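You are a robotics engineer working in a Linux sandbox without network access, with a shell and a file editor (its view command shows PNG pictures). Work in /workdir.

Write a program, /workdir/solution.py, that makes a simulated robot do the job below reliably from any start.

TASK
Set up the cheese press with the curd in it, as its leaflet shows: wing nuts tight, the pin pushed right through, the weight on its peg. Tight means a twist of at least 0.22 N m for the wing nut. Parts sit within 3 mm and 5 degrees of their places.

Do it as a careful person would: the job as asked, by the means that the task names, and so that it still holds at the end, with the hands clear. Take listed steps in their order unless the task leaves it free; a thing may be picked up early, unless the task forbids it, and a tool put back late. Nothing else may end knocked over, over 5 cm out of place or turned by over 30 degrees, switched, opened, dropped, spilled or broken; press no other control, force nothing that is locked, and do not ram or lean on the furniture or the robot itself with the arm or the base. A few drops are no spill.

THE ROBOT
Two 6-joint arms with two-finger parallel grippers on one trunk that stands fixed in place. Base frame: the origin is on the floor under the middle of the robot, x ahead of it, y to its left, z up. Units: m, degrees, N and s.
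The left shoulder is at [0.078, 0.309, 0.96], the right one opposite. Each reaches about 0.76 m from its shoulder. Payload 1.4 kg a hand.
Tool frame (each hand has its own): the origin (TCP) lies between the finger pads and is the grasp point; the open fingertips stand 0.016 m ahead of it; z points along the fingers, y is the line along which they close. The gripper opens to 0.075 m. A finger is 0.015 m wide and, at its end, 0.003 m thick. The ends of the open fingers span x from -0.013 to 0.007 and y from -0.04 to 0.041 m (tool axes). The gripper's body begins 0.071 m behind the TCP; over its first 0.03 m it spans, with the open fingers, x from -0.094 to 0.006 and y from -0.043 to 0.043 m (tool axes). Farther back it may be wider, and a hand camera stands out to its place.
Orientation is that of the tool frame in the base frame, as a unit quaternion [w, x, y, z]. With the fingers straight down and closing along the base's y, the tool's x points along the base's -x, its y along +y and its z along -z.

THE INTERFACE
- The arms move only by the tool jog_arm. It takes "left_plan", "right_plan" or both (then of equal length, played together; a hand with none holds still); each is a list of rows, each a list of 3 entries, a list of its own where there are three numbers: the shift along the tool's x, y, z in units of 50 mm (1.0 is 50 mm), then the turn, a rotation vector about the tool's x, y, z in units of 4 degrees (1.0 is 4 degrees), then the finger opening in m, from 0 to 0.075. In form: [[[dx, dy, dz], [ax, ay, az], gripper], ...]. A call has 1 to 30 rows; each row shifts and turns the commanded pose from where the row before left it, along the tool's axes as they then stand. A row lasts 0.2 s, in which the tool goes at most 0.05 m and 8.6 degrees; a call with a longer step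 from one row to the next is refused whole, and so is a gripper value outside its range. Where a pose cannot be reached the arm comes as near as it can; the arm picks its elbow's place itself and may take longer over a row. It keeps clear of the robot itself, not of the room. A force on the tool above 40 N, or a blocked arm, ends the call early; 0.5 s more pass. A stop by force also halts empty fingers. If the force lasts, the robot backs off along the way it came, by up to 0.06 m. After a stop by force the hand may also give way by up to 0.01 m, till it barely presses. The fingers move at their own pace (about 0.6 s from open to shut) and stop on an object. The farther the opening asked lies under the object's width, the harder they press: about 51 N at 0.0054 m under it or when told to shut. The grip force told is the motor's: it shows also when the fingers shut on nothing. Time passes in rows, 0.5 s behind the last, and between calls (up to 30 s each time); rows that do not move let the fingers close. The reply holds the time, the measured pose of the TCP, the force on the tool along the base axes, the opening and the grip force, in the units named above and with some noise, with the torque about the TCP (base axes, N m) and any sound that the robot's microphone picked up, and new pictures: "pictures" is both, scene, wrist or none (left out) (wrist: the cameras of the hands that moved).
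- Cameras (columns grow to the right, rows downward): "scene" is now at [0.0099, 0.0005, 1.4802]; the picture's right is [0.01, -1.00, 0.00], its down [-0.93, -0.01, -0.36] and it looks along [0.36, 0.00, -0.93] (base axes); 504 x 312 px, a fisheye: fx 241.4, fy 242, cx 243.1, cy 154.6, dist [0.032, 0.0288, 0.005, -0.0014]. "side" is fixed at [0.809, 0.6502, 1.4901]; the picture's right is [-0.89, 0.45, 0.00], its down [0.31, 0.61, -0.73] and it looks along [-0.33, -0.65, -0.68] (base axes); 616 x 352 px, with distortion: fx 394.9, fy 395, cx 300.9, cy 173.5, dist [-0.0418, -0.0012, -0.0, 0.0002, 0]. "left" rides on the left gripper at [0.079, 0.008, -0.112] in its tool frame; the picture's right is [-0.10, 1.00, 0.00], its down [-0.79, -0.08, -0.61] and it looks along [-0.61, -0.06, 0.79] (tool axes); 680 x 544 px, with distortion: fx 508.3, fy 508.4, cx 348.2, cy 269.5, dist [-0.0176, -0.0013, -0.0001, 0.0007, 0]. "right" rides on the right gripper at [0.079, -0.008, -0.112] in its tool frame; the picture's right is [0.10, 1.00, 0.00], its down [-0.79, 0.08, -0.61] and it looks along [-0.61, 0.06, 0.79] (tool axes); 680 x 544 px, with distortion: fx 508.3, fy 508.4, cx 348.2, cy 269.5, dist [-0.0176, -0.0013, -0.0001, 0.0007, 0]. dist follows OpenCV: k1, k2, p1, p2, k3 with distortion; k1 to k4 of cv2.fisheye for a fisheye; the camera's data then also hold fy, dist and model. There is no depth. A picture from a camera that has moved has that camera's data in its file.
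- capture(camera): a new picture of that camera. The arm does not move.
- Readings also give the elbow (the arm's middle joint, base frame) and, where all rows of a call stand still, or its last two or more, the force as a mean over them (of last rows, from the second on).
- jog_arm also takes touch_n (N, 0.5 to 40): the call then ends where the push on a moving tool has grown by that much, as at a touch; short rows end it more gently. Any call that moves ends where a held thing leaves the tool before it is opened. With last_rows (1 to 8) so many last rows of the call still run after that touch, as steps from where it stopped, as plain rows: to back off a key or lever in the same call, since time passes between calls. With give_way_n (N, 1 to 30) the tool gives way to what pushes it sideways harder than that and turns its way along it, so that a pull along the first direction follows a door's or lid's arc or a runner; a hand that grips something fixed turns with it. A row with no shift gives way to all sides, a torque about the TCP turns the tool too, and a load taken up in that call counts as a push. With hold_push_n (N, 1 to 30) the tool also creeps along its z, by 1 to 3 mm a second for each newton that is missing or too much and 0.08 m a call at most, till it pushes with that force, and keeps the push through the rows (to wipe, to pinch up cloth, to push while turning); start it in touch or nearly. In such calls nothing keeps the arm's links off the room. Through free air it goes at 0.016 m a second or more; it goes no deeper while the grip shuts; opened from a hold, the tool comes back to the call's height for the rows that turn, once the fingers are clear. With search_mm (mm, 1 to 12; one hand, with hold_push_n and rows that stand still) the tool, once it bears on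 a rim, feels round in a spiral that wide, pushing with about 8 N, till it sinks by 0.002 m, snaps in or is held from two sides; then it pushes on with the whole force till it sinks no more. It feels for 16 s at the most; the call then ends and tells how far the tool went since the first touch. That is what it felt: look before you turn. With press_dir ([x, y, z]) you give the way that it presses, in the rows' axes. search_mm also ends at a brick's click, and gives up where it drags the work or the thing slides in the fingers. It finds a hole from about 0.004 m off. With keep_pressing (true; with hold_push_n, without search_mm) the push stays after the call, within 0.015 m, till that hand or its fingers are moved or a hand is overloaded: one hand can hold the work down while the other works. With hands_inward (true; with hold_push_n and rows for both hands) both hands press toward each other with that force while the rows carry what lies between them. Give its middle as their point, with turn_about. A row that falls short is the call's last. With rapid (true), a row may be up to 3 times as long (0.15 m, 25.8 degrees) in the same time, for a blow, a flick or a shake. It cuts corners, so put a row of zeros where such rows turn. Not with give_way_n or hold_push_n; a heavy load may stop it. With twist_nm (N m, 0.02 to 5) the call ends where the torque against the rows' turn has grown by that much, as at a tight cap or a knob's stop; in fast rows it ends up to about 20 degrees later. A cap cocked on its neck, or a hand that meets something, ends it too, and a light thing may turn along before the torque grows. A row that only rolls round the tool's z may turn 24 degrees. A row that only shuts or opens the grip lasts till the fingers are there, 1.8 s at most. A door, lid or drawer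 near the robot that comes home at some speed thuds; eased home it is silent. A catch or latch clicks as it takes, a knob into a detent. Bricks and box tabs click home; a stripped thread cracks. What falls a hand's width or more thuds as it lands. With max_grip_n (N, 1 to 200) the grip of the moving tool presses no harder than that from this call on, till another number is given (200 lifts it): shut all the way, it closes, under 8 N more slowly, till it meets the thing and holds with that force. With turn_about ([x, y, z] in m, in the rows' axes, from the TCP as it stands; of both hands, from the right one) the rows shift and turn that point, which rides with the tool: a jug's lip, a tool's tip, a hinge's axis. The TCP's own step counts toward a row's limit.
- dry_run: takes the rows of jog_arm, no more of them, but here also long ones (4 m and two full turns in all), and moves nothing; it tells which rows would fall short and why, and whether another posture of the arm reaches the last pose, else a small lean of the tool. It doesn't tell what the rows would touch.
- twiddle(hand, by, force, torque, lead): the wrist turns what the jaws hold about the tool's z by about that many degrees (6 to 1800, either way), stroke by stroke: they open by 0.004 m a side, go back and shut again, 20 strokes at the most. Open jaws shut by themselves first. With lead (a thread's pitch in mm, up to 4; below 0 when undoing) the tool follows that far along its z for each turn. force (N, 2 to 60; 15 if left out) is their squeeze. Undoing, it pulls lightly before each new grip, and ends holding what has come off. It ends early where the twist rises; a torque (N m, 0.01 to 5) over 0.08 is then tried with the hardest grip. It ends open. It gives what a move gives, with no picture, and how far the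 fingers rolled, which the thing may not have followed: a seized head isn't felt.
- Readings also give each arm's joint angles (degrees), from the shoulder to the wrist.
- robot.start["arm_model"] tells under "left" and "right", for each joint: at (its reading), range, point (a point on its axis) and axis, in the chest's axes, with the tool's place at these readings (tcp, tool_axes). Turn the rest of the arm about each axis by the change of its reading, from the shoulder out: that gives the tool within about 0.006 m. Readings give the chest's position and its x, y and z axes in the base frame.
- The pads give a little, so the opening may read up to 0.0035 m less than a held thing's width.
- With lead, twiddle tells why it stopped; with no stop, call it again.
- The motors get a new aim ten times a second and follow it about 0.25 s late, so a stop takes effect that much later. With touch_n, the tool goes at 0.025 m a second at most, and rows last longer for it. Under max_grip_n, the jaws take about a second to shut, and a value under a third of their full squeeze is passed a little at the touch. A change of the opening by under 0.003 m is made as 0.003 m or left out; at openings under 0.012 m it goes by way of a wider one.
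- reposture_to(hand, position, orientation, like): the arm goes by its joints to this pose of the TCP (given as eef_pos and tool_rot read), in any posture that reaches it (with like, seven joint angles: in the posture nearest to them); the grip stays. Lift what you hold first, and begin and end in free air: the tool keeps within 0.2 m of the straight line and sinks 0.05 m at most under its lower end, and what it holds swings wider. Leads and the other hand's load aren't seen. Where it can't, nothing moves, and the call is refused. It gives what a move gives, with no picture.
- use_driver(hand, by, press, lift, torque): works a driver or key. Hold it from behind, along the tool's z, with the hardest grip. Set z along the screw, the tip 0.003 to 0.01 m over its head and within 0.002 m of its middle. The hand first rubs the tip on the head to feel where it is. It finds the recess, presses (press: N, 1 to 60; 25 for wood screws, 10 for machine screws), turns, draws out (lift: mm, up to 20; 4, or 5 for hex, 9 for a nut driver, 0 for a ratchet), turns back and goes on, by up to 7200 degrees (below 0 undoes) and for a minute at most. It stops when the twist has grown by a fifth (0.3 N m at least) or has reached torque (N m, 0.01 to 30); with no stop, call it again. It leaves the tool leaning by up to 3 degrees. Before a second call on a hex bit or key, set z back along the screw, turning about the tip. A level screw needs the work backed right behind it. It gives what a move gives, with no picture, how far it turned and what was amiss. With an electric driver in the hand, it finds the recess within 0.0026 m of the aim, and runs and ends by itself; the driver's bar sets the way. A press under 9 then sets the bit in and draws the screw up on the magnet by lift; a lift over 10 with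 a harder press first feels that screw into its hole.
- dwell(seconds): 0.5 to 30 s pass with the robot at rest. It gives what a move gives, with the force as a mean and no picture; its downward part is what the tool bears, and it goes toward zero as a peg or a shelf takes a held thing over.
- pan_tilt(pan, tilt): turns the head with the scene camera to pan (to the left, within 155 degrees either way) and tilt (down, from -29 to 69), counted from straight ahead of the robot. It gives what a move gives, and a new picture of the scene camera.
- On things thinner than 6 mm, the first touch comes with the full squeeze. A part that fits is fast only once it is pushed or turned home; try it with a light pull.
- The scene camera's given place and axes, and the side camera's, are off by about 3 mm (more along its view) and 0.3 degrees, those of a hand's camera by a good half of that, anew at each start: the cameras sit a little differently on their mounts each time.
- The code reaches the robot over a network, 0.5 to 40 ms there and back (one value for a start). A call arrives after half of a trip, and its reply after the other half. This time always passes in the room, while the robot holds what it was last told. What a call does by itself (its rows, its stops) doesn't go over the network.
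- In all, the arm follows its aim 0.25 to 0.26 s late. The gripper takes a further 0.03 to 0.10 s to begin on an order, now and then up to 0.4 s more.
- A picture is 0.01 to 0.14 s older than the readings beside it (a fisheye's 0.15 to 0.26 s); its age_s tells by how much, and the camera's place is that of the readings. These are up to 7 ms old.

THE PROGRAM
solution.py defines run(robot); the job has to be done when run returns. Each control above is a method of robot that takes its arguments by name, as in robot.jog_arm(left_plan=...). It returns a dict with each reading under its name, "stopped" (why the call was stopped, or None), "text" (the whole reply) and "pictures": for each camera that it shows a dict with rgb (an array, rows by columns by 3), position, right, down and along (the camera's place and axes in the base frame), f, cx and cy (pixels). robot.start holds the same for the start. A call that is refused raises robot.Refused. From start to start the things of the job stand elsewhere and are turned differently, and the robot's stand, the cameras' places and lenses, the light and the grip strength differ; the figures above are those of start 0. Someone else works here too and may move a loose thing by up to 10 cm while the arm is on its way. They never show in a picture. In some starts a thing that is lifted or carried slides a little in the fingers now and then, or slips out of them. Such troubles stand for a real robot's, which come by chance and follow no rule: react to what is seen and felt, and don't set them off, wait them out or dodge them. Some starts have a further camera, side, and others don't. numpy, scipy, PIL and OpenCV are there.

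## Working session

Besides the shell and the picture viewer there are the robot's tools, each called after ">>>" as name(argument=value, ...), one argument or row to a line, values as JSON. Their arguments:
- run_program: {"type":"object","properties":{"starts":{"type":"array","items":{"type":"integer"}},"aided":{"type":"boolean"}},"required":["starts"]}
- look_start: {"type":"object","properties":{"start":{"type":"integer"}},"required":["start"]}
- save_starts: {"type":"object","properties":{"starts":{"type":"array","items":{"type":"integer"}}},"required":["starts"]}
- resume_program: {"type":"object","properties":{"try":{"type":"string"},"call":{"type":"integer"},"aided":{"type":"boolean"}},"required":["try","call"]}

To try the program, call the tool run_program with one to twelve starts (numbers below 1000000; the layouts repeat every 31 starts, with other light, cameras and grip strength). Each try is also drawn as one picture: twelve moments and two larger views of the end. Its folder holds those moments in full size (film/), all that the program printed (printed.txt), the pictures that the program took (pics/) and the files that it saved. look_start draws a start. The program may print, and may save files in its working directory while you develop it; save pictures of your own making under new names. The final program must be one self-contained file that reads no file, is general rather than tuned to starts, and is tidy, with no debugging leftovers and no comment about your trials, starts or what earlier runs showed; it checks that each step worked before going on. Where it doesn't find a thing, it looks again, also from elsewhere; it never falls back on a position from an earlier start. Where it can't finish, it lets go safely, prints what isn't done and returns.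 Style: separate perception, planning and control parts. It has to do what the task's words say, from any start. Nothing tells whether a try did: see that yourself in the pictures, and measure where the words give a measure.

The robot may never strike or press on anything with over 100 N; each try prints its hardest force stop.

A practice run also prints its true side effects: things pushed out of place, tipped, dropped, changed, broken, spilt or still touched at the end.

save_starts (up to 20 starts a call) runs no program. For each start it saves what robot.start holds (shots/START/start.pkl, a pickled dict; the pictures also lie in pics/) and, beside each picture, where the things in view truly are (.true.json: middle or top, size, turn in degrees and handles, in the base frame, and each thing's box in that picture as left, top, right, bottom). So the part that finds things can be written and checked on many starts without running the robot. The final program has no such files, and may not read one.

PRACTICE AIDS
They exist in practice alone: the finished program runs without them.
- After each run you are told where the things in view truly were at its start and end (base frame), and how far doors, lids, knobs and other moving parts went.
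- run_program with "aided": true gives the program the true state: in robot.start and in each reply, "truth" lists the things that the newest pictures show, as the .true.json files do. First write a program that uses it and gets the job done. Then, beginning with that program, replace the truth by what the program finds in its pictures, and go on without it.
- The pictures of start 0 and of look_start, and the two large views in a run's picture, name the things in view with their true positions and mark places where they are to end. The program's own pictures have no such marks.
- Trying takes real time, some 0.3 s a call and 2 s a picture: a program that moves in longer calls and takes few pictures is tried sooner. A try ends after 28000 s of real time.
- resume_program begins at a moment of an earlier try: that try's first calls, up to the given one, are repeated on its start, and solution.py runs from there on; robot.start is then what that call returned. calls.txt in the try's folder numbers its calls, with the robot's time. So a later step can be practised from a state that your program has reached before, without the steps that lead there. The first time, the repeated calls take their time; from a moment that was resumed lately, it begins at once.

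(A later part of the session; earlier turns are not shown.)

```bash
cd /workdir; export OMP_NUM_THREADS=1 OPENBLAS_NUM_THREADS=1; cat > tmp/e5.py <<'E'
import sys; sys.path.insert(0, '/workdir/dev')
from ed import *
cut('52', "class Take:", "class Mover:", '''class Take:
    """A hand's pinch on a part: the tool's pose in the part's axes, and the part's turn that the pinch counts from."""

    def __init__(self, cost, hand=None, pinch=None, tool=np.eye(4), turned=np.eye(4)):
        self.cost, self.hand, self.pinch, self.take, self.turned = cost, hand, pinch, turned @ tool, turned

    def attach(self, thing, tool, gap):
        """The fingers have shut on the part: they centre it, turn it to their pads, and squash the curd."""
        pose, pinch = inverse(tool) @ thing.pose() @ self.turned, self.pinch
        closing = spin(pose, pinch.closing)
        pose = turn(align(closing, Y * np.sign(closing[1])), carry(pose, pinch.point)) @ pose
        pose = shift(-Y * carry(pose, pinch.point)[1]) @ pose
        thing.assume(pose, spread_of([2.5, 1, 2.5], [1.5, 5, 2]), self.hand, inverse(pose)[:3, 3])
        thing.shape = squashed_curd(gap) if thing.kind == "curd" else thing.shape


''')
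sub('52', '''Take(costs[:, i].min(), hand, pinch, *(self.turns[column] @ tools[rows[row]]
                                                                 for tools in (pinch.takes, pinch.holds)))''', "Take(costs[:, i].min(), hand, pinch, pinch.takes[rows[row]], self.turns[column])")
sub('52', "Take(cost, hand, pinch, tool, tool)", "Take(cost, hand, pinch, tool)")
sub('52', "hand, pinch, hold, hold)", "hand, pinch, hold)")
sub('52', '''take.hand, take.pinch, *[flip @ take.hold] * 2),
                            angles[best]))''', "take.hand, take.pinch, take.take, flip), angles[best]))")
sub('52', "*[takes[np.argmin(costs)]] * 2)", "takes[np.argmin(costs)])")
E
python tmp/e5.py; cat tmp/pair.py | head -30; cat > tmp/t1.py <<'E'
import sys; sys.path[:0] = ['/workdir/dev', '/workdir/tmp']
from pair import *
job = assembled(int(sys.argv[1]), 8)
E
./build.sh dev/harness.py dev/x_run.py;  python dev/dry.py -v /workdir/tmp/j/base_start4/ck.pkl | grep -v "stroke\|lift" | tail -30 | cut -c1-200
```

```text
import sys; sys.path[:0]=['/workdir/dev']
from hlib import *
import hlib
def assembled(s,upto=11):
    job,_,_=undump(f'/workdir/tmp/j/base_start{s}/ck.pkl'); sc=job.scene; job.seats=seats()
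    for seat in job.seats[:upto]:
        t=next((t for t in sc.all(seat.kind) if t.parent is None),None)
        if t is None: t=Thing(seat.kind,np.eye(4),FREE); sc.things.append(t)
        t.assume(seat.pose,FREE,sc.all(seat.host)[0]); seat.thing=t
    return job
ALL=[0,1,2,3,5,6,7,8,9,11,12,14,15,16,18,19,20,21,26,27,28,29,30]
if __name__=='__main__':
  LP=[Pinch((x,0,13),Y,14,8) for x in (50,80,105)]+[Pinch((LEVER_PEG,0,31),rotation(Z*a*DEG)@X,8,6) for a in (0,30,60,120,150)]+[Pinch((x,0,11),Z,22,6) for x in (60,80)]
  for s in ALL:
    job=assembled(s); sc=job.scene; post=job.rig.postures(); seat=job.seats[11]; br=sc.all('bridge')[0]; lv=sc.all('lever')[0]; out=[]
    for A in HANDS:
        B=other_than(A); goal=goal_of(seat,br.pose()); pinch=PINCHES['pin'][0]
        sp=Space(sc,A,post,sc.all('pin'),sc.press()); c=goal.table(sp,pinch.holds[:24],pinch.width); r,k=np.nonzero(c<14)
        if not len(r): continue
        tools=goal.poses[k]@pinch.holds[r]; qa=[sp.chain.solve(shift(goal.stroke*f)@tools) for f in (0,0.7)]; ca=c[r,k]
        sb=Space(sc,B,post,sc.all('pin'),sc.press())
        for grp in (LP[:3],LP[3:8],LP[8:]):
            tk=np.vstack([p.takes for p in grp]); cb=pick_costs(sb,lv.pose()[None],tk,grp[0].opening)[:,0]; i=np.flatnonzero(cb<14)
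            if not len(i): out.append('-'); continue
            qb=sb.chain.solve(lv.pose()@tk[i]); gap=np.minimum(*[sp.chain.apart(q,sb.chain,qb) for q in qa])
            tot=ca[:,None]+cb[i]+np.interp(gap,[0,.02,.04,.07],[50,10,3,0]); a,b=np.unravel_index(tot.argmin(),tot.shape)
            out.append(f'{A[0]} {ca[a]:.0f}({ca.min():.0f})+{cb[i][b]:.0f} g{gap[a,b]/MM:.0f} h{r[a]*15}')
    print(s,int(rotation_vector(br.pose())[2]/DEG),' | '.join(out))
403 confirm pillar True fit 1.00 local [51.6 -0.1 28. ]
403 == CK 9pillar
413 inspect bridge True at [ 476.6 -302.3  780.5] yaw -89.7 tilt 0.0
413 plan bridge right pinch 1 cost 2.5 tilt 0
423   reach True miss [-0.  -0.1 -0. ]
424   grip right gap 37.0 force 0.1
456 confirm bridge True fit 1.00 local [-36.   -0.6 120. ]
456 == CK 10bridge
469 inspect nut True at [ 386.4 -199.4  758.9] yaw 89.9 tilt 0.0
469 plan nut right pinch 0 cost 4.1 tilt 0
475   reach True miss [-0.1 -0.   0. ]
476   grip right gap 16.0 force 0.1
505 confirm nut True fit 1.00 local [-124.1   -0.4  143. ]
505 == CK 11nut
505 turn right pinch 1 cost 5.9 tilt 15 angle 60
517   reach True miss [-0.1 -0.  -0. ]
518   grip right gap 36.0 force 0.1
525 screw False angle 60 gap 6.79
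525 turn left pinch 1 cost 4.4 tilt 30 angle 30
536   reach True miss [-0. -0.  0.]
537   grip left gap 36.0 force 0.2
543 screw False angle 30 gap 6.69
543 !! While tightening the nut: no hand can turn the nut.
553 inspect base True at [385.3  -6.3 819.5] yaw 129.7 tilt 0.0
556 !! While tightening the nut: no hand can turn the nut.
562 inspect base True at [385.3  -6.3 819.5] yaw 129.7 tilt 0.0
565 !! While tightening the nut: no hand can turn the nut.
571 inspect base True at [385.3  -6.3 819.5] yaw 129.7 tilt 0.0
574 END 11 of 19 mishaps 3
--- 4: t 574 cpu 10 done 8
```

```bash
cd /workdir; export OMP_NUM_THREADS=1 OPENBLAS_NUM_THREADS=1; cat > tmp/t1.py <<'E'
import sys; sys.path[:0] = ['/workdir/dev', '/workdir/tmp']
from pair import *
for s in [4] + ALL:
    job = assembled(s, 9); sc = job.scene; b = sc.all('base')[0].pose()
    for seat, top in zip(job.seats[7:9], rod_tops(b)):
        r = norm(top[:2] - [(.06, .3), (.06, -.3)]) / MM
        if r.min() < 410 and r.min() > 310: continue
        T = Turning(sc, job.hands.parked(), seat); out = []
        for p in NUT_PINCHES:
            c = np.array([t.cost for t in T.takes if t.pinch is p]); c = np.max([np.roll(c, -k, 1) for k in range(3)], 0).min(0); c = np.minimum(c[:18], c[18:])
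            out.append(''.join('.' if x == np.inf else '%x' % min(15, int(x)) for x in c))
        print(s, r.round(), *out)
E
python tmp/t1.py
```

```text
4 [570. 450.] ..78.............. 34443322224.432233
0 [457. 418.] ....6...6....53445 222222222222244555
1 [544. 424.] 8............64444 222222222332222222
2 [452. 554.] ..........6...6... 342222222222222223
3 [464. 603.] ...........7...... 235533543222222222
5 [418. 516.] 63445............. 222222223225555555
6 [536. 423.] .............55447 344445223322222233
6 [412. 521.] 5433355..........5 222222222222222222
7 [559. 278.] ...54322222....... 332222222222322233
7 [652. 448.] .....6...6........ 43222222222233445.
8 [442. 600.] ..............75.. 2222346.4.43344555
8 [460. 433.] ...7....655558.... 222222222222222222
9 [714. 436.] ...........65555.. 2346..433222222222
11 [425. 460.] 44445....6........ 222222222222222222
12 [510. 302.] ..643222222....... 322222222232222233
12 [613. 463.] ....6...7......... 432222222223333355
14 [486. 582.] ........8....8.... 433333322222222235
15 [447. 627.] ............6..... 2235....3322344555
16 [435. 459.] 655558....6...6... 222222222222222222
18 [635. 274.] .....922222458.... 333332222222223333
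18 [685. 448.] ......86...6...... ..5322222222223447
19 [454. 665.] .............7.... 22234....433344555
19 [441. 495.] .56.............5. 222223222222222222
20 [434. 510.] 655............... 22222222322..55555
21 [448. 558.] ..........5...5... 343222222222222223
26 [507. 420.] ...........74445.. 222222223222244555
27 [490. 451.] ........87......8. 222223222222355666
27 [561. 302.] 222222222222222222 222222222222222222
28 [575. 418.] 47............5544 344433234433222233
28 [418. 469.] ..844435....7..... 222222222222222222
29 [673. 489.] .................. 44444636.....43234
29 [503. 466.] .7............9... 222222222223222222
30 [426. 465.] ..645448....7...7. 222222222222222222
```

```bash
cd /workdir; export OMP_NUM_THREADS=1 OPENBLAS_NUM_THREADS=1; cat > tmp/e6.py <<'E'
import sys; sys.path.insert(0, '/workdir/dev')
from ed import *
sub('52', 'NUT_PINCHES = [PINCHES["nut"][0], Pinch((0, 0, 13), X, 37, 5, 2)]', 'NUT_PINCHES = [Pinch((0, 0, 7), Y, 17, 4.5), Pinch((0, 0, 13), X, 37, 5, 1), Pinch((0, 0, 8.5), Y, 17, 3, 2)]')
cut('80', "        self.shut_on(helper, lever, take, 10)", "            self.scene.follow([self.rig.look(helper", '''        try:
            self.rig.grip(helper, 0, 10)
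            lever.assume(inverse(helper.tool()) @ lever.pose(), spread_of(0.6, 0.3), helper.hand, seat.foci[0])
''')
cut('80', "    def shut_on(", "    def holds(", "")
sub('80', "        self.shut_on(arm, thing, take, SQUEEZE.get(thing.kind, 25))\n", "        tool = arm.tool()\n        self.rig.grip(arm, 0, SQUEEZE.get(thing.kind, 25))\n        take.attach(thing, tool, arm.gap)\n")
sub('80', "        rig.grip(arm, 0, 15)\n", "        rig.grip(arm, 0, 20)\n        if arm.gap < take.pinch.width - 0.006:\n            self.let_go(arm)\n            return False\n")
E
python tmp/e6.py; ./build.sh dev/harness.py dev/x_run.py; python tmp/t1.py | grep "[0-9a-f.] [0-9a-f]*\.[0-9a-f.]* "
```

```text
4 [570. 450.] ..78.............. 23332211113.321122 5.6644333333334444
7 [652. 448.] .....6...6........ 32111111111122334. 333455...544333333
8 [442. 600.] ..............75.. 1111235.3.32233444 7543333333334456..
9 [714. 436.] ...........65555.. 1235..322111111111 3333333333445.6444
15 [447. 627.] ............6..... 1124....2211233444 4333333333445...75
18 [685. 448.] ......86...6...... ..4211111111112336 33334456...5443333
19 [454. 665.] .............7.... 11123....322233444 64433333333446....
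20 [434. 510.] 655............... 11111111211..44444 556664433333333334
29 [673. 489.] .................. 33333525.....32123 ....65543333446.8.
```

```bash
cd /workdir; export OMP_NUM_THREADS=1 OPENBLAS_NUM_THREADS=1; time tmp/two.sh dev/dry.py /workdir/tmp/j/base_start@/ck.pkl | uniq | cut -c1-160
```

```text
  NO VIEWPOINT
!! While fitting the mould: the mould is not to be seen.
--- 0: t 505 cpu 22 done 1
plan dish left pinch 2 cost 9.2 tilt 29 -> stage
plan bridge right pinch 5 cost 10.9 tilt 19 -> stage
plan nut right pinch 5 cost 12.1 tilt 0 -> stage
plan pin right pinch 3 cost 46.0 tilt 0 -> stage
!! While fitting the weight: the weight does not go into its place.
--- 1: t 1430 cpu 50 done 13
plan nut right pinch 5 cost 9.9 tilt 1 -> stage
plan lever right pinch 15 cost 12.8 tilt 31 -> stage
level left pinch 0 cost 4.5 with gap 4.5
--- 2: t 1311 cpu 33 done 13
plan dish left pinch 2 cost 9.4 tilt 29 -> stage
plan nut right pinch 5 cost 11.3 tilt 0 -> stage
plan lever right pinch 15 cost 15.0 tilt 15 -> stage
level left pinch 4 cost 1.8 with gap 1.8
!! While fitting the weight: the weight does not go into its place.
--- 3: t 1627 cpu 32 done 12
plan pin right pinch 2 cost 43.1 tilt 15 -> stage
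!! While fitting the weight: the weight does not go into its place.
--- 4: t 1401 cpu 38 done 13
plan dish left pinch 2 cost 9.4 tilt 14 -> stage
plan lever right pinch 18 cost 12.1 tilt 20 -> stage
plan pin right pinch 3 cost 45.9 tilt 0 -> stage
plan pin right pinch 3 cost 20.6 tilt 15 -> stage
!! While fitting the pin: the right arm finds no free way.
--- 5: t 1596 cpu 55 done 13
plan dish left pinch 2 cost 10.1 tilt 25 -> stage
plan nut right pinch 3 cost 11.0 tilt 0 -> stage
plan pin right pinch 3 cost 18.2 tilt 3 -> stage
level left pinch 3 cost 1.8 with gap 1.8
!! While fitting the weight: the weight does not go into its place.
--- 6: t 1699 cpu 35 done 12
plan dish left pinch 1 cost 8.7 tilt 21 -> stage
plan follower left pinch 0 cost 3.3 tilt 0 -> stage
!! While fitting the nut: no hand can take the nut.
--- 7: t 538 cpu 43 done 7
plan dish left pinch 2 cost 9.3 tilt 14 -> stage
plan bridge right pinch 7 cost 8.4 tilt 15 -> stage
plan nut right pinch 3 cost 11.5 tilt 30 -> stage
!! While fitting the lever: no hand can take the lever.
--- 8: t 1369 cpu 54 done 10
plan dish left pinch 1 cost 8.9 tilt 15 -> stage
plan mould left pinch 0 cost 3.7 tilt 30 -> stage
plan follower left pinch 0 cost 3.6 tilt 0 -> stage
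plan bridge right pinch 8 cost 8.0 tilt 30 -> stage
!! While fitting the nut: no hand can take the nut.
--- 9: t 966 cpu 47 done 8
plan dish left pinch 2 cost 9.1 tilt 20 -> stage
plan bridge right pinch 5 cost 8.6 tilt 30 -> stage
plan nut left pinch 3 cost 13.1 tilt 45 -> stage
  NO VIEWPOINT
!! While fitting the weight: the weight does not go into its place.
--- 11: t 1703 cpu 45 done 12
plan bridge right pinch 5 cost 8.8 tilt 30 -> stage
!! While fitting the pin: no hand can take the pin.
--- 12: t 1288 cpu 61 done 11
plan dish left pinch 1 cost 8.1 tilt 15 -> stage
plan bridge right pinch 5 cost 7.5 tilt 0 -> stage
plan nut right pinch 5 cost 11.6 tilt 1 -> stage
plan lever right pinch 35 cost 15.9 tilt 48 -> stage
plan pin right pinch 3 cost 16.4 tilt 1 -> stage
level left pinch 4 cost 2.3 with gap 3.1
plan weight right pinch 0 cost 5.1 tilt 0 -> stage
!! While fitting the weight: the weight does not go into its place.
--- 14: t 1816 cpu 44 done 12
plan nut right pinch 5 cost 14.6 tilt 24 -> stage
plan pin right pinch 2 cost 15.1 tilt 0 -> stage
level right pinch 0 cost 1.2 with gap 1.2
--- 15: t 1430 cpu 29 done 13
plan dish left pinch 1 cost 8.7 tilt 15 -> stage
!! While fitting the plunger: no hand can take the plunger.
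--- 16: t 1087 cpu 60 done 9
plan dish left pinch 0 cost 4.3 tilt 0 -> stage
plan lever right pinch 13 cost 18.9 tilt 45 -> stage
--- 18: t 1442 cpu 25 done 13
  NO VIEWPOINT
plan nut right pinch 5 cost 14.2 tilt 0 -> stage
plan nut right pinch 5 cost 11.2 tilt 0 -> stage
plan lever right pinch 35 cost 13.3 tilt 26 -> stage
plan pin right pinch 2 cost 15.4 tilt 0 -> stage
!! While fitting the pin: the left arm finds no free way.
--- 19: t 1670 cpu 51 done 11
!! While fitting the weight: the weight does not go into its place.
--- 20: t 1650 cpu 35 done 12
plan nut right pinch 5 cost 9.7 tilt 0 -> stage
!! While fitting the lever: no hand can take the lever.
--- 21: t 1076 cpu 57 done 10
  NO VIEWPOINT
!! While fitting the mould: the mould is not to be seen.
--- 26: t 510 cpu 22 done 1
plan plunger left pinch 2 cost 14.4 tilt 20 -> stage
plan lever right pinch 35 cost 11.8 tilt 19 -> stage
plan pin right pinch 2 cost 14.2 tilt 0 -> stage
level right pinch 0 cost 0.8 with gap 0.8
--- 27: t 1359 cpu 33 done 13
plan dish left pinch 1 cost 8.2 tilt 14 -> stage
!! While fitting the lever: no hand can take the lever.
--- 28: t 1334 cpu 48 done 10
!! While fitting the dish: no hand can take the dish.
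--- 29: t 226 cpu 19 done 0
plan lever right pinch 19 cost 14.3 tilt 21 -> stage
plan pin right pinch 2 cost 15.0 tilt 0 -> stage
level left pinch 3 cost 1.7 with gap 1.7
!! While fitting the weight: the weight does not go into its place.
--- 30: t 1953 cpu 31 done 12
real	8m50.550s
user	16m16.780s
sys	0m2.726s
```

```bash
cd /workdir; export OMP_NUM_THREADS=1 OPENBLAS_NUM_THREADS=1; cat > tmp/t2.py <<'E'
import sys; sys.path[:0] = ['/workdir/dev', '/workdir/tmp']
from pair import *
for s in sorted([4] + ALL):
    job = assembled(s, 11); sc = job.scene; b = sc.all('base')[0].pose(); post = job.hands.parked(); seat = job.seats[11]; br = sc.all('bridge')[0]
    goal = goal_of(seat, br.pose()); out = []
    for h in HANDS:
        sp = Space(sc, h, post, sc.all('pin'), sc.press()); p = PINCHES['pin'][1]; rows = p.clear_of(SHAPES['pin']); rows = rows[abs(p.holds[rows, 2, 2]) < 0.8]
        c0 = Goal.table(goal, sp, p.holds[rows], p.width); c1 = goal.table(sp, p.holds[rows], p.width); L = goal.levellings[other_than(h)]
        out.append(f'{h[0]} plain {c0.min():.1f} full {c1.min():.1f} helper {min([t.cost for t in L.takes], default=99):.1f}')
    print(s, b[:2, 3] // MM, int(rotation_vector(b)[2] / DEG), ' | '.join(out))
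E
python tmp/t2.py
```

```text
0 [ 426. -143.] -66 l plain 1.5 full 4.0 helper 2.2 | r plain 0.9 full 31.2 helper 4.0
1 [420. -46.] -77 l plain 1.2 full 2.8 helper 2.4 | r plain 1.0 full 31.2 helper 2.6
2 [406.  75.] 10 l plain 0.9 full 28.0 helper 2.7 | r plain 1.1 full 2.5 helper 1.9
3 [444.  97.] 31 l plain 1.4 full 32.3 helper 3.9 | r plain 1.4 full 3.0 helper 1.9
4 [385.  -7.] 129 l plain 1.0 full 31.5 helper 2.2 | r plain 1.5 full 5.5 helper 1.3
5 [413. -48.] -89 l plain 1.1 full 2.5 helper 2.2 | r plain 1.1 full 31.5 helper 2.3
6 [415.  33.] 95 l plain 2.0 full inf helper 2.4 | r plain 1.7 full 4.1 helper 2.0
7 [ 441. -190.] 3 l plain 5.4 full inf helper 1.9 | r plain 0.9 full 4.8 helper 4.0
8 [414.  26.] -117 l plain 0.8 full 1.8 helper 1.5 | r plain 1.5 full 32.2 helper 2.1
9 [ 466. -311.] 56 l plain inf full inf helper 1.9 | r plain 1.2 full 32.3 helper 99.0
11 [395.  77.] -102 l plain 0.9 full 2.2 helper 1.9 | r plain 1.4 full 32.2 helper 2.0
12 [ 440. -136.] 2 l plain 3.5 full 35.1 helper 1.9 | r plain 1.5 full 3.5 helper 3.0
14 [443.  86.] 0 l plain 0.6 full 31.8 helper 3.0 | r plain 1.1 full 2.6 helper 2.0
15 [397.  73.] -135 l plain 0.9 full 2.3 helper 1.6 | r plain 1.1 full 32.2 helper 2.4
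16 [384. -34.] 83 l plain 2.2 full inf helper 1.9 | r plain 1.0 full 3.2 helper 2.1
18 [ 451. -239.] 16 l plain inf full inf helper 1.9 | r plain 0.8 full 31.3 helper 99.0
19 [442.  87.] -118 l plain 0.9 full 2.0 helper 1.6 | r plain 1.6 full 32.5 helper 2.2
20 [420. -64.] -90 l plain 1.1 full 2.5 helper 2.2 | r plain 1.1 full 31.5 helper 2.6
21 [405.  81.] 12 l plain 0.9 full 32.1 helper 2.6 | r plain 1.1 full 2.6 helper 1.9
26 [ 408. -191.] -90 l plain 1.2 full 2.8 helper 2.4 | r plain 1.0 full 31.4 helper 3.7
27 [ 363. -141.] -117 l plain 0.9 full 1.7 helper 1.0 | r plain 1.3 full 32.0 helper 3.2
28 [401. -13.] 108 l plain 1.6 full 32.7 helper 2.0 | r plain 1.5 full 3.2 helper 1.7
29 [467. -74.] 122 l plain 1.9 full inf helper 2.5 | r plain 1.5 full 6.1 helper 1.9
30 [401. -22.] 104 l plain 1.8 full inf helper 2.0 | r plain 1.5 full 3.2 helper 1.7
```

```bash
cd /workdir; export OMP_NUM_THREADS=1 OPENBLAS_NUM_THREADS=1; cat > tmp/t3.py <<'E'
import sys; sys.path[:0] = ['/workdir/dev', '/workdir/tmp']
from pair import *
job = assembled(2, 11); sc = job.scene; sc.things = sc.press(); base = sc.all('base')[0]; post = job.hands.parked(); seat = job.seats[11]; br = sc.all('bridge')[0]; sc.table.leaflets = []
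x = float(sys.argv[1]); print('x', x, 'y -0.3..0.3')
for yaw in range(-180, 180, 20):
    row = []
    for y in np.arange(-0.3, 0.31, 0.1):
        base.assume(shift([x, y, TABLE_TOP]) @ turn(Z * yaw * DEG), LEVEL); goal = goal_of(seat, br.pose()); out = []
        for h in HANDS:
            sp = Space(sc, h, post, [], sc.press()); p = PINCHES['pin'][1]; rows = p.clear_of(SHAPES['pin']); rows = rows[abs(p.holds[rows, 2, 2]) < 0.6]
            out.append((goal.table(sp, p.holds[rows], p.width).min(), h[0]))
        row.append('%s%4.0f' % min(out)[::-1])
    print('%5d' % yaw, *row, sep='  ')
E
python tmp/t3.py 0.40 > tmp/o1.txt & python tmp/t3.py 0.45 > tmp/o2.txt; wait; paste tmp/o1.txt tmp/o2.txt; python - <<'E'
import json,glob
for s in range(31):
    f=glob.glob(f'/workdir/shots/{s}/pics/*scene*.true.json')
    if not f: print(s,'-',end='; '); continue
    d=json.load(open(f[0])); d=d if isinstance(d,list) else d.get('things',d)
    b=[t for t in d if 'base' in t['name']] if isinstance(d,list) else [v for k,v in d.items() if 'base' in k]
    print(s,{k:v for k,v in b[0].items() if k in('middle','top','turn')} if b else None,end='; ')
E
```

```text
x 0.4 y -0.3..0.3	x 0.45 y -0.3..0.3
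 -180  r   8  r   6  l   4  l   3  l   4  l   4  l   5	 -180  r  32  r   8  l   4  l   4  l   4  l   3  l   4
 -160  r  32  l   6  l   2  l   2  l   3  l   3  l   3	 -160  r  32  r  32  l   4  l   2  l   3  l   3  l   4
 -140  r  32  l   3  l   2  l   2  l   3  l   3  l   3	 -140  r  32  r  33  l   2  l   3  l   3  l   3  l   3
 -120  l   4  l   2  l   2  l   2  l   3  l   3  l   3	 -120  r  32  l   3  l   2  l   2  l   3  l   3  l   3
 -100  l   4  l   3  l   2  l   2  l   2  l   3  l   3	 -100  l   4  l   3  l   3  l   2  l   2  l   3  l   3
  -80  l   4  l   3  l   3  l   3  l   3  l   2  l   3	  -80  l   4  l   4  l   3  l   3  l   3  l   3  l   3
  -60  l   4  l   3  l   3  l   4  l   4  l   3  l   4	  -60  l   5  l   4  l   5  l   4  l   4  l   4  l   4
  -40  r  32  l   4  l   3  r   4  r   4  l  32  l  32	  -40  r  32  l   5  l   3  l   4  r   9  l  32  l  32
  -20  r  32  r   5  r   4  r   3  r   3  r   3  l  32	  -20  r  32  l   6  r   4  r   4  r   3  r   4  l  32
    0  r  31  r   5  r   4  r   3  r   2  r   2  r   6	    0  r  31  r   5  r   3  r   3  r   3  r   3  r   6
   20  r  31  r   4  r   3  r   3  r   3  r   3  r   4	   20  r  31  r   5  r   3  r   3  r   3  r   3  r   3
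   40  r  31  r   6  r   3  r   3  r   3  r   3  r   4	   40  r  31  r   6  r   4  r   3  r   3  r   3  r   4
   60  r   4  r   3  r   3  r   3  r   3  r   3  r   4	   60  r   5  r   4  r   4  r   3  r   3  r   3  r   4
   80  r   3  r   3  r   3  r   3  r   4  r   5  r  10	   80  r   4  r   4  r   3  r   4  r   5  r   6  l  32
  100  r   4  r   3  r   3  r   3  r   5  r   6  l  32	  100  r   4  r   4  r   3  r   6  r   6  l  33  l  32
  120  r   4  r   4  r   4  r   5  r   6  l  32  l  32	  120  r   4  r   4  r   6  r   6  l  33  l  33  l  32
  140  r   4  r   4  r   4  l   6  l  32  l  32  l  32	  140  r   4  r   7  r   9  l   8  l  32  l  32  l  32
  160  r   5  r   4  l   4  l   4  l   4  l   5  l  32	  160  r   6  r   6  l   6  l   4  l   4  l   5  l  32
0 {}; 1 {}; 2 {}; 3 {}; 4 {}; 5 {}; 6 {}; 7 {}; 8 {}; 9 {}; 10 {}; 11 {}; 12 {}; 13 {}; 14 {}; 15 {}; 16 {}; 17 {}; 18 {}; 19 {}; 20 {}; 21 {}; 22 {}; 23 {}; 24 {}; 25 {}; 26 {}; 27 {}; 28 {}; 29 {}; 30 {}; 
```

```bash
cd /workdir; export OMP_NUM_THREADS=1 OPENBLAS_NUM_THREADS=1; cat > tmp/e7.py <<'E'
import sys; sys.path.insert(0, '/workdir/dev')
from ed import *
cut('52', "    def costs(self, poses):", "    def footing(", '''    def costs(self, poses):
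        """How poorly the base stands at each pose: rods, pin or peg far from their arms, a foot at the table's edge."""
        rods = norm(rod_tops(poses)[..., None, :2] - self.arms).min(axis=-1)
        pin, peg = np.moveaxis(carry(poses, self.PIN_AND_PEG)[..., :2], -2, 0)
        pusher = (pin[..., 1] < peg[..., 1]).astype(int)
        beyond = [*rods.T - 0.42, np.abs(norm(pin - self.arms[pusher]) - 0.425) - 0.12, norm(peg - self.arms[1 - pusher]) - 0.65]
        return (np.sum(np.maximum(beyond, 0) ** 2, axis=0) / 0.03 ** 2
                + (np.maximum(0.008 - self.footing(poses), 0) / 0.002) ** 2)

''')
sub('52', "    GYRATION = 0.13\n", "    GYRATION = 0.13\n    PIN_AND_PEG = np.array([(-71, -60, 0), (129, 0, 0)]) * MM\n")
sub('52', "to where the hands can turn the nuts.", "to where the hands can work on it.")
sub('52', "Pinch((0, 0, 8), Y, 17, 3, 3, 5, exact=False)", "Pinch((0, 0, 8), Y, 17, 3, 2.5, 5)")
sub('52', "initial=60) / 2", "initial=100) / 2")
sub('52', "[60, 4, 0])", "[100, 4, 0])")
sub('52', '''        for place in rng.permutation(scene.cells(0.012)):
            if not 0.27 < min(norm(place - limb.chain.foot[:2]) for limb in scene.limbs.values()) < 0.56:
                continue
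''', '''        places = scene.cells(0.006)
        nearer, farther = np.sort([norm(places - limb.chain.foot[:2]) for limb in scene.limbs.values()], axis=0)
        odds = (0.27 < nearer) * (nearer < 0.58) * np.where(farther < 0.64, 5, 1)
        for place in rng.choice(places, 4000, p=odds / odds.sum()):
''')
sub('52', "on free and level places within reach.", "on free and level places within reach, many of them within both arms' reach.")
sub('dev/dry.py', "G['Arm'].twist = lambda *a: 1", "G['Arm'].twist = lambda *a: 1; G['BURDEN'].clear()")
sub('dev/dry.py', "    G['begin'] = begin;", "    rec = G['Job'].recover\n    def recover(job):\n        if job.mishaps == 1: G['dump']((job, 'fail', {}), f'/workdir/tmp/j/base_start{s}/fail.pkl')\n        rec(job)\n    G['Job'].recover = recover\n    G['begin'] = begin;")
E
python tmp/e7.py; ./build.sh dev/harness.py dev/x_cache.py; tmp/two.sh dev/dry.py 2>&1 | cut -c1-200; cat > tmp/t4.py <<'E'
import sys; sys.path[:0] = ['/workdir/dev', '/workdir/tmp']
from pair import *
cases = [(0, 'mould', 1), (26, 'mould', 1), (7, 'nut', 7), (9, 'nut', 7), (8, 'lever', 10), (21, 'lever', 10), (28, 'lever', 10), (12, 'pin', 11), (16, 'plunger', 9), (29, 'dish', 0)]
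tiles = []
for s, kind, n in cases:
    job = assembled(s, n); sc = job.scene; img = np.full((330, 600, 3), 255, np.uint8)
    def px(p): return np.c_[300 - p[:, 1] * 460, 330 - (p[:, 0] - 0.2) * 460].astype(np.int32)
    for P in sc.table.leaflets: cv2.fillConvexPoly(img, cv2.convexHull(px(carry(P, LEAFLET.corners))), (200, 200, 200))
    for t in sc.things:
        for so in t.shape.solids: cv2.polylines(img, [cv2.convexHull(px(carry(t.pose(), so.corners)))], True, (0, 0, 255) if t.kind == kind else (0, 0, 0))
    cv2.polylines(img, [px(np.array([[0.9, sc.table.right], [sc.table.near, sc.table.right], [sc.table.near, sc.table.left]]))], False, (255, 0, 0)); cv2.putText(img, f'{s} {kind}', (5, 20), 0, 0.6, (0, 0, 0)); tiles.append(img)
    for t in sc.all(kind): print(s, kind, t.middle() / MM, 'radial', norm(t.middle()[:2] - [(.06, .3), (.06, -.3)]).min() // MM, 'up in part', t.pose()[2, :3].round(2).tolist(), 'x', t.pose()[:3, 0].round(2).tolist(), 'z', t.pose()[:3, 2].round(2).tolist(), 'room', sc.room_distance(t.middle()[None] + Z * 0.1, 10) // MM)
cv2.imwrite('tmp/a.png', np.vstack([np.hstack(tiles[i:i + 2]) for i in range(0, 10, 2)]))
E
python tmp/t4.py
```

```text
[ 445.63 -147.34] -72.0 near 306.0 [438. 415.] --- 0: t 62 cpu 3 done 0
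[433.7 -57. ] -78.0 near 326.0 [419. 430.] --- 1: t 96 cpu 6 done 0
[405.7 156.2] 8.0 near 253.0 [276. 419.] --- 2: t 117 cpu 6 done 0
[442.9 106.5] 28.0 near 294.0 [372. 460.] --- 3: t 34 cpu 7 done 0
[387.4 -52.4] 122.0 near 249.0 [418. 418.] --- 4: t 121 cpu 10 done 0
[394.8 -39.6] -90.0 near 298.0 [397. 394.] --- 5: t 42 cpu 2 done 0
[443.6 227.8] -60.0 near 326.0 [322. 426.] --- 6: t 150 cpu 18 done 0
[ 453.5 -149.1] 20.0 near 294.0 [297. 473.] --- 7: t 169 cpu 16 done 0
[399.6 102.9] -113.0 near 298.0 [395. 403.] --- 8: t 60 cpu 6 done 0
[387.8 -24.5] -88.0 near 326.0 [379. 398.] --- 9: t 111 cpu 13 done 0
[412.  100.8] -100.0 near 302.0 [379. 425.] --- 11: t 65 cpu 4 done 0
[ 440.2 -104.6] 0.0 near 294.0 [322. 474.] --- 12: t 89 cpu 11 done 0
[444.66 161.02] 4.0 near 298.0 [300. 456.] --- 14: t 61 cpu 8 done 0
[380.6 162.6] -130.0 near 249.0 [402. 337.] --- 15: t 87 cpu 4 done 0
[392.9 -23.8] 89.0 near 298.0 [365. 430.] --- 16: t 61 cpu 3 done 0
[ 449.3 -235.1] 45.0 near 298.0 [303. 437.] --- 18: t 63 cpu 6 done 0
[442.7  87.7] -119.0 near 298.0 [453. 441.] --- 19: t 118 cpu 18 done 0
[404.1 -59.3] -91.0 near 342.0 [417. 392.] --- 20: t 34 cpu 2 done 0
[389.2 131.7] 3.0 near 249.0 [270. 415.] --- 21: t 58 cpu 3 done 0
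[ 379.4 -197.7] -91.0 near 249.0 [392. 322.] --- 26: t 33 cpu 2 done 0
[ 370.5 -203.9] -117.0 near 246.0 [420. 291.] --- 27: t 89 cpu 7 done 0
[418.  -45.8] 119.0 near 298.0 [443. 447.] --- 28: t 36 cpu 4 done 0
[412.1 -55.4] -90.0 near 334.0 [420. 401.] --- 29: t 161 cpu 12 done 0
[415.4  -0.1] 101.0 near 302.0 [419. 425.] --- 30: t 100 cpu 7 done 0
0 mould [665.4 112.1 776.6] radial 633.0 up in part [-0.0, 0.0, 1.0] x [1.0, 0.0, -0.0] z [0.0, -0.0, 1.0] room [157.]
26 mould [559.2 112.8 776. ] radial 533.0 up in part [0.0, 0.0, 1.0] x [1.0, 0.0, 0.0] z [-0.0, -0.0, 1.0] room [201.]
7 nut [ 475.7 -412.7  758.9] radial 430.0 up in part [-0.0, 0.0, 1.0] x [-0.2, -0.98, -0.0] z [-0.0, -0.0, 1.0] room [276.]
7 nut [ 476.1 -288.7  748.9] radial 416.0 up in part [-0.0, -0.0, 1.0] x [0.79, -0.61, -0.0] z [0.0, 0.0, 1.0] room [315.]
9 nut [ 536.9 -385.9  758.9] radial 484.0 up in part [-0.0, -0.0, 1.0] x [0.11, 0.99, -0.0] z [-0.0, 0.0, 1.0] room [248.]
9 nut [ 533.1 -258.3  758.9] radial 474.0 up in part [-0.0, 0.0, 1.0] x [0.98, -0.19, -0.0] z [0.0, -0.0, 1.0] room [257.]
8 lever [ 646.  -181.7  758.2] radial 597.0 up in part [-0.0, 0.01, 1.0] x [0.99, -0.13, -0.0] z [0.0, -0.01, 1.0] room [163.]
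21 lever [ 632.1 -256.   747. ] radial 573.0 up in part [0.0, -1.0, 0.0] x [-0.12, -0.99, 0.0] z [0.99, -0.12, 0.0] room [188.]
28 lever [ 694.2 -302.6  747. ] radial 634.0 up in part [-0.0, 1.0, 0.0] x [0.02, 1.0, -0.0] z [1.0, -0.02, 0.0] room [91.]
12 pin [ 318.1 -402.8  748.1] radial 277.0 up in part [0.0, -1.0, 0.0] x [0.9, -0.44, 0.0] z [0.44, 0.9, 0.0] room [232.]
16 plunger [ 749.7 -334.4  749.3] radial 690.0 up in part [-1.0, -0.0, 0.08] x [-0.0, 0.08, -1.0] z [-0.02, 1.0, 0.08] room [76.]
29 dish [678.4 372.2 757. ] radial 622.0 up in part [0.01, -0.17, 0.99] x [1.0, 0.02, 0.01] z [-0.01, 0.17, 0.99] room [168.]
```

View /workdir/tmp/a.png

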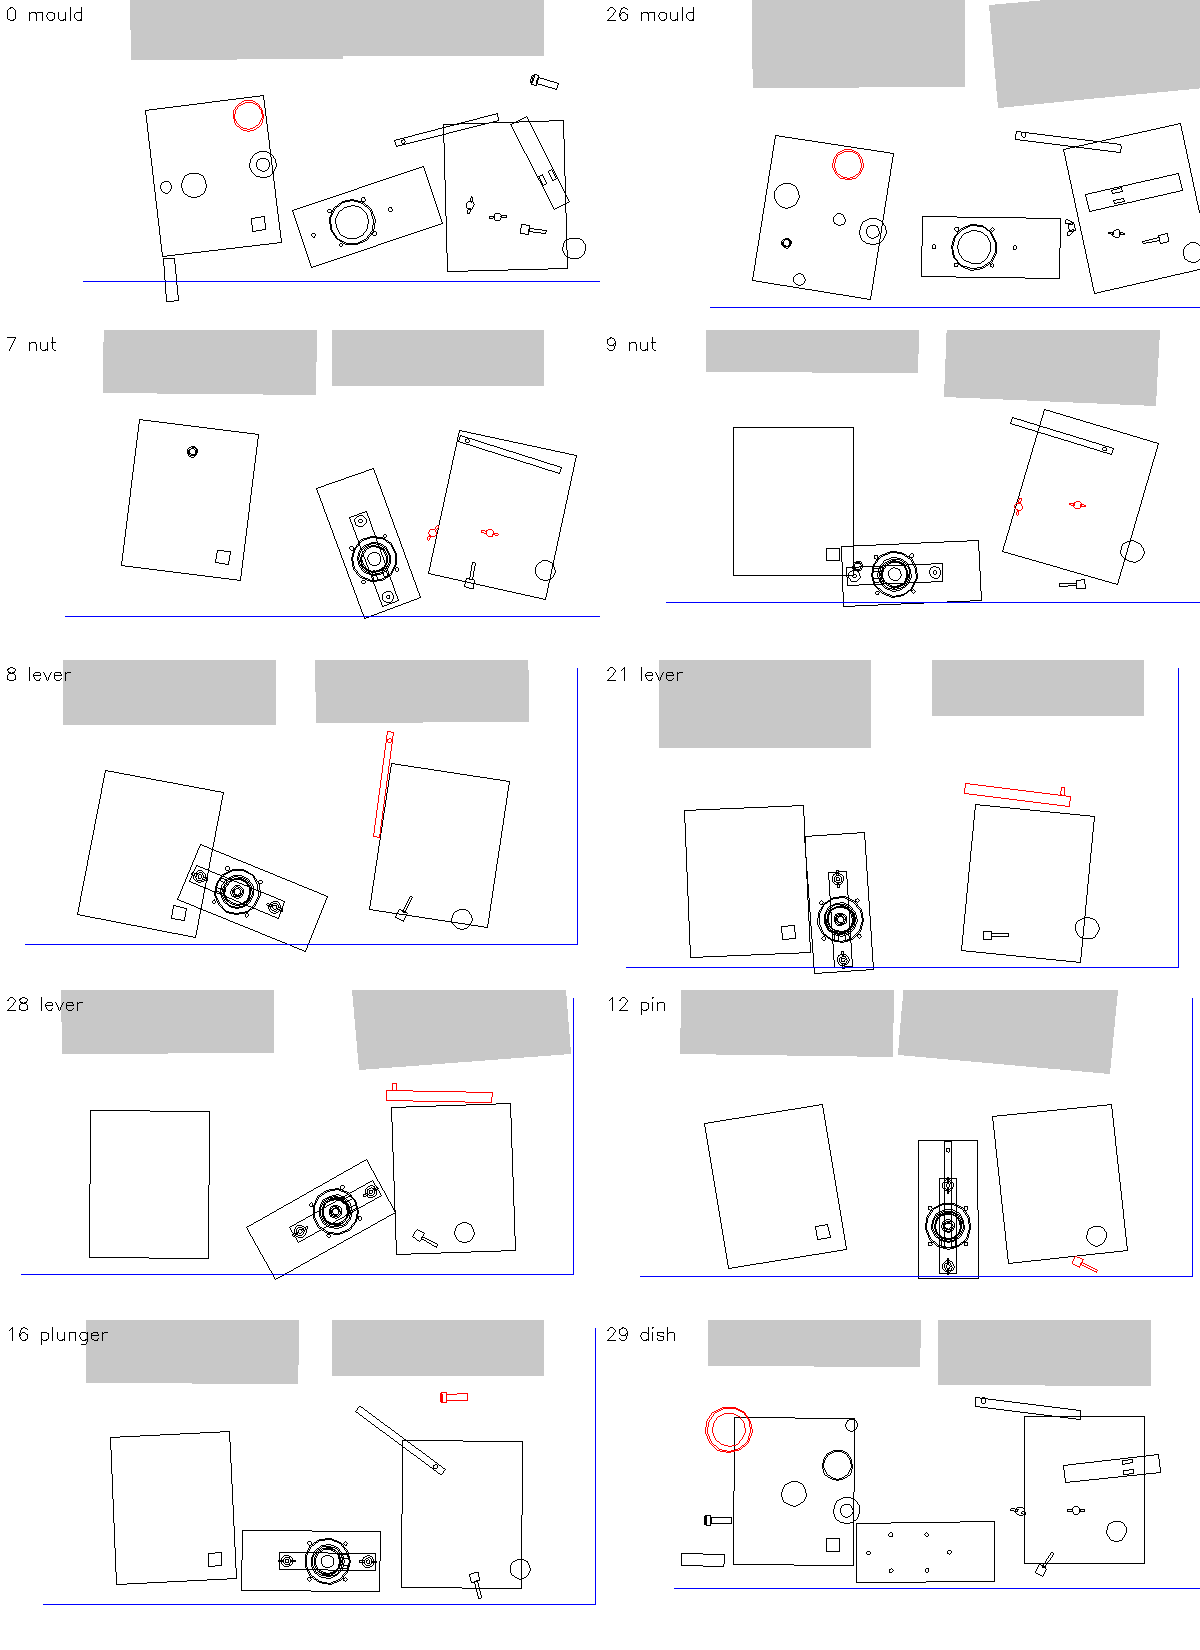

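```bash
cd /workdir; cat tmp/sv.py | head -60; cat tmp/all.sh; ls shots/16/pics; python -c "
import json,glob
for s in (0,16,7):
  seen={}
  for f in glob.glob(f'/workdir/shots/{s}/pics/*.true.json'):
    d=json.load(open(f))
    for t in (d if isinstance(d,list) else d['things']): seen[t['name']]={k:v for k,v in t.items() if k not in('box','name')}
  for k,v in seen.items():
    if any(w in k for w in ('plunger','pillar','spacer')): print(s,k,v)
"
```

```text
import sys, pickle; sys.path[:0]=['/workdir/dev','/workdir/tmp']
from viz import *
import json
STARTS=[0,1,2,3,5,7,11,16,19,21,27,30]
def truth(s):
    out={}
    for c in ['scene','side','left','right']:
        try: t=json.load(open(f'/workdir/shots/{s%31}/pics/000_{c}.true.json'))['things']
        except: continue
        for x in t: out.setdefault((x['name'],tuple(x['centre'])),x)
    return [x for x in out.values() if x['name'] in KIND]
def loose_spread(k): return LEVEL if k in FLAT else FREE
def load(s):
    start,log,moves=pickle.load(open(f'/workdir/runs/{"010" if s in STARTS else "013"}_start{s}/survey.pkl','rb'))
    limbs={h:Limb(start,h) for h in HANDS}; views=[]
    for cam,pic,st in log:
        post={h:Posture(limbs[h],*st[h]) for h in HANDS}
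        views.append(View(pic,limbs[cam].camera if cam in HANDS else Frame(read_camera(pic),spread_of(4,0.35)),post))
    return start,limbs,views
NEW=[4,6,8,9,12,14,15,18,20,26,28,29]
def check(s,things):
    T=truth(s); out=[]
    for k in COUNTS:
        ts=[t for t in things if t.kind==k]; ref=[x for x in T if KIND[x['name']]==k]
        if len(ts)<COUNTS[k]: out.append(f'{k} MISSING')
        for t in ts:
            f=getattr(t,'fit',[0])[0]
            if not ref:
                continue
            x=min(ref,key=lambda x:norm(x['centre']-t.middle())); d=norm(x['centre']-t.middle())/MM; R=t.pose()[:3,:3]
            tilt=angle_between(R[:,2],Z)/DEG
            if k in EITHER_END: tilt=min(tilt,180-tilt)
            a=0 if k=='pin' else abs(tilt-x['tilt']); b=0
            if k in('base','bridge','lever','nut') and x['tilt']<20:
                b=abs((np.arctan2(R[1,0],R[0,0])/DEG-x['yaw']+180)%360-180)
                if k=='nut': b=min(b,180-b)
            if k=='pin': b=abs((np.arctan2(R[1,2],R[0,2])/DEG-x['yaw']-90+180)%360-180); b=min(b,180-b)
            if d>9 or a>6 or b>6: out.append(f'{k} f{f:.2f} **{d:.0f}mm tilt {tilt:.0f}/{x["tilt"]} yaw {b:.0f}')
            elif f<0.5: out.append(f'{k} f{f:.2f}')
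    return ', '.join(out)
def save(s,sc,views):
    pickle.dump(({h:[e.value for e in l.errors()] for h,l in sc.limbs.items()},[v.postures[v.camera.parent].error.value for v in views[1:]],[(t.kind,t.pose()) for t in sc.things]),open(f'/workdir/tmp/fnd{s}.pkl','wb'))
def found(s):
    start,limbs,views=load(s); L,E,T=pickle.load(open(f'/workdir/tmp/fnd{s}.pkl','rb'))
    for h in HANDS:
        for e,x in zip(limbs[h].errors(),L[h]): e.value=x
    for v,e in zip(views[1:],E): v.postures[v.camera.parent].error.value=e
    sc=Scene(limbs); sc.table.learn(sc.sheets(views[:1],True)[0],sc.rng); sc.things=[Thing(k,P,loose_spread(k)) for k,P in T]
    if s in STARTS: sc.table.leaflets[1]=shift([0.8,-.3,.74])
    return start,sc,views
export OMP_NUM_THREADS=1 OPENBLAS_NUM_THREADS=1; (python3 q3.py 4 6 8 9 12 14 15 18 20 26 28 29 > o1 2>&1 &  python3 q3.py 0 1 2 3 5 7 11 16 19 21 27 30 > o2 2>&1; wait); cat o1 o2
000_left.json
000_left.png
000_left.true.json
000_right.json
000_right.png
000_right.true.json
000_scene.json
000_scene.png
000_scene.true.json
000_side.json
000_side.png
000_side.true.json
0 press pillar {'centre': [0.31, 0.282, 0.753], 'size': [0.026, 0.026, 0.092], 'yaw': -85.0, 'tilt': 90, 'foot_top_z': [0.736, 0.769]}
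0 press plunger {'centre': [0.356, 0.077, 0.749], 'size': [0.022, 0.022, 0.058], 'yaw': 89.0, 'tilt': 85, 'foot_top_z': [0.732, 0.767]}
16 press pillar {'centre': [0.37, 0.24, 0.796], 'size': [0.026, 0.026, 0.092], 'yaw': -118.0, 'tilt': 0, 'foot_top_z': [0.75, 0.842]}
16 press plunger {'centre': [0.332, 0.389, 0.769], 'size': [0.022, 0.022, 0.058], 'yaw': -139.0, 'tilt': 0, 'foot_top_z': [0.74, 0.798]}
7 press pillar {'centre': [0.444, 0.067, 0.753], 'size': [0.026, 0.026, 0.092], 'yaw': 173.0, 'tilt': 90, 'foot_top_z': [0.737, 0.768]}
7 press plunger {'centre': [0.651, 0.233, 0.779], 'size': [0.022, 0.022, 0.058], 'yaw': 92.0, 'tilt': 0, 'foot_top_z': [0.75, 0.808]}
```

```bash
cd /workdir; cat tmp/q3.py; ./build.sh dev/harness.py dev/x_run.py; cd tmp; time bash all.sh 2>&1 | cut -c1-220
```

```text
from sv import *
import resource,time
def run(s):
    t0=time.process_time(); start,limbs,views=load(s); sc=Scene(limbs)
    try: sc.learn_table(views[0])
    except Trouble: pass
    if s in STARTS:
        T=pickle.load(open(f'cal{s}.pkl','rb'))[2]
        sc.things=[Thing('board',shift([.003,-.002,0])@P,loose_spread('board')) for k,P in T if k=='board']; sc.table.leaflets[1]=shift([0,-0.52,0])@sc.table.leaflets[0]; sc.table.leaflets[1][:3,:3]=np.eye(3)
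    sc.learn_things(views[0],views[1:])
    print(s,'cpu %.0f'%(time.process_time()-t0),resource.getrusage(0).ru_maxrss//1000,'|',check(s,sc.things),flush=True); save(s,sc,views)
for s in map(int,sys.argv[1:]): run(s)
4 cpu 28 218 | base f0.00, dish f0.00, mould f0.00, curd f0.00, lever f0.00, bridge f0.00, follower f0.00, pillar f0.00, pillar f0.00, weight f0.00, pin f0.00, nut f0.00, nut f0.00, plunger f0.00
6 cpu 27 225 | base f0.00, dish f0.00, mould f0.00, curd f0.00, lever f0.00, bridge f0.00, follower f0.00, pillar f0.00, pillar f0.00, weight f0.00, pin f0.00 **537mm tilt 180/0 yaw 82, nut f0.00, nut f0.00, plunger f0.0
8 cpu 27 227 | base f0.00, dish f0.00, mould f0.00, curd f0.00, lever f0.00, bridge f0.00, follower f0.00, pillar f0.00, pillar f0.00, weight f0.00, pin f0.00, nut f0.00, nut f0.00, plunger f0.00
9 cpu 28 227 | base f0.00, dish f0.00, mould f0.00, curd f0.00, lever f0.00, bridge f0.00, follower f0.00, pillar f0.00, pillar f0.00, weight f0.00, pin f0.00, nut f0.00, nut f0.00, plunger f0.00
12 cpu 28 227 | base f0.00, dish f0.00, mould f0.00, curd f0.00, lever f0.00, bridge f0.00, follower f0.00, pillar f0.00, pillar f0.00, weight f0.00, pin f0.00, nut f0.00, nut f0.00, plunger f0.00
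14 cpu 28 227 | base f0.00, dish f0.00, mould f0.00, curd f0.00, lever f0.00, bridge f0.00, follower f0.00, pillar f0.00, pillar f0.00, weight f0.00, pin f0.00, nut f0.00 **76mm tilt 0/0 yaw 85, nut f0.00, plunger f0.00
15 cpu 29 228 | base f0.00, dish f0.00, mould f0.00, curd f0.00, lever f0.00, bridge f0.00, follower f0.00, pillar f0.00, pillar f0.00, weight f0.00, pin f0.00, nut f0.00, nut f0.00, plunger f0.00
18 cpu 27 228 | base f0.00, dish f0.00, mould f0.00, curd f0.00, lever f0.00, bridge f0.00, follower f0.00, pillar f0.00, pillar f0.00, weight f0.00, pin f0.00, nut f0.00, nut f0.00, plunger f0.00
20 cpu 29 229 | base f0.00, dish f0.00, mould f0.00, curd f0.00, lever f0.00, bridge f0.00, follower f0.00, pillar f0.00, pillar f0.00, weight f0.00, pin f0.00, nut f0.00, nut f0.00, plunger f0.00
26 cpu 29 230 | base f0.00, dish f0.00, mould f0.00, curd f0.00, lever f0.00, bridge f0.00, follower f0.00, pillar f0.00, pillar f0.00, weight f0.00, pin f0.00, nut f0.00, nut f0.00, holder MISSING, plunger f0.00
28 cpu 30 230 | base f0.00, dish f0.00, mould f0.00, curd f0.00, lever f0.00, bridge f0.00, follower f0.00, pillar f0.00, pillar f0.00, weight f0.00, pin f0.00, nut f0.00, nut f0.00, holder MISSING, plunger f0.00
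29 cpu 32 230 | base f0.00, dish f0.00, mould f0.00, curd f0.00, lever f0.00, bridge f0.00, follower f0.00, pillar f0.00, pillar f0.00, weight f0.00, pin MISSING, nut f0.00, nut f0.00, plunger f0.00
0 cpu 28 220 | base f0.00, dish f0.00, mould f0.00, curd f0.00, lever f0.00, bridge f0.00, follower f0.00, pillar f0.00, pillar f0.00, weight f0.00, pin f0.00, nut f0.00, nut f0.00, plunger f0.00
1 cpu 28 226 | base f0.00, dish f0.00, mould f0.00, curd f0.00, lever f0.00, bridge f0.00, follower f0.00, pillar f0.00, pillar f0.00, weight f0.00, pin f0.00, nut f0.00, nut f0.00, plunger f0.00
2 cpu 27 227 | base f0.00, dish f0.00, mould f0.00, curd f0.00, lever f0.00, bridge f0.00, follower f0.00, pillar f0.00, pillar f0.00, weight f0.00, pin f0.00, nut f0.00, nut f0.00, plunger f0.00
3 cpu 29 228 | base f0.00, dish f0.00, mould f0.00, curd f0.00, lever f0.00, bridge f0.00, follower f0.00, pillar f0.00, pillar f0.00, weight f0.00, pin f0.00, nut f0.00, nut f0.00, plunger f0.00
5 cpu 28 228 | base f0.00, dish f0.00, mould f0.00, curd f0.00, lever f0.00, bridge f0.00, follower f0.00, pillar f0.00, pillar f0.00, weight f0.00, pin f0.00, nut f0.00, nut f0.00, plunger f0.00
7 cpu 29 228 | base f0.00, dish f0.00, mould f0.00, curd f0.00, lever f0.00, bridge f0.00, follower f0.00, pillar f0.00, pillar f0.00, weight f0.00, pin f0.00, nut f0.00, nut f0.00, plunger f0.00
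11 cpu 27 228 | base f0.00, dish f0.00, mould f0.00, curd f0.00, lever f0.00, bridge f0.00, follower f0.00, pillar f0.00, pillar f0.00, weight f0.00, pin f0.00, nut f0.00, nut f0.00, plunger f0.00
16 cpu 27 228 | base f0.00, dish f0.00, mould f0.00, curd f0.00, lever f0.00, bridge f0.00, follower f0.00, pillar f0.00, pillar f0.00, weight f0.00, pin f0.00, nut f0.00, nut f0.00, plunger f0.00
19 cpu 29 228 | base f0.00, dish f0.00, mould f0.00, curd f0.00, lever f0.00, bridge f0.00, follower f0.00, pillar f0.00, pillar f0.00, weight f0.00, pin f0.00, nut f0.00, nut f0.00, plunger f0.00
21 cpu 27 228 | base f0.00, dish f0.00, mould f0.00, curd f0.00, lever f0.00, bridge f0.00, follower f0.00, pillar f0.00, pillar f0.00, weight f0.00, pin f0.00, nut f0.00, nut f0.00, plunger f0.00
27 cpu 29 228 | base f0.00, dish f0.00, mould f0.00, curd f0.00, lever f0.00, bridge f0.00, follower f0.00, pillar f0.00, pillar f0.00, weight f0.00, pin f0.00, nut f0.00, nut f0.00, plunger f0.00
30 cpu 31 228 | base f0.00, dish f0.00, mould f0.00, curd f0.00, lever f0.00, bridge f0.00, follower f0.00, pillar f0.00, pillar f0.00, weight f0.00, pin f0.00, nut f0.00, nut f0.00, plunger f0.00
real	5m50.966s
user	11m16.245s
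sys	0m6.081s
```

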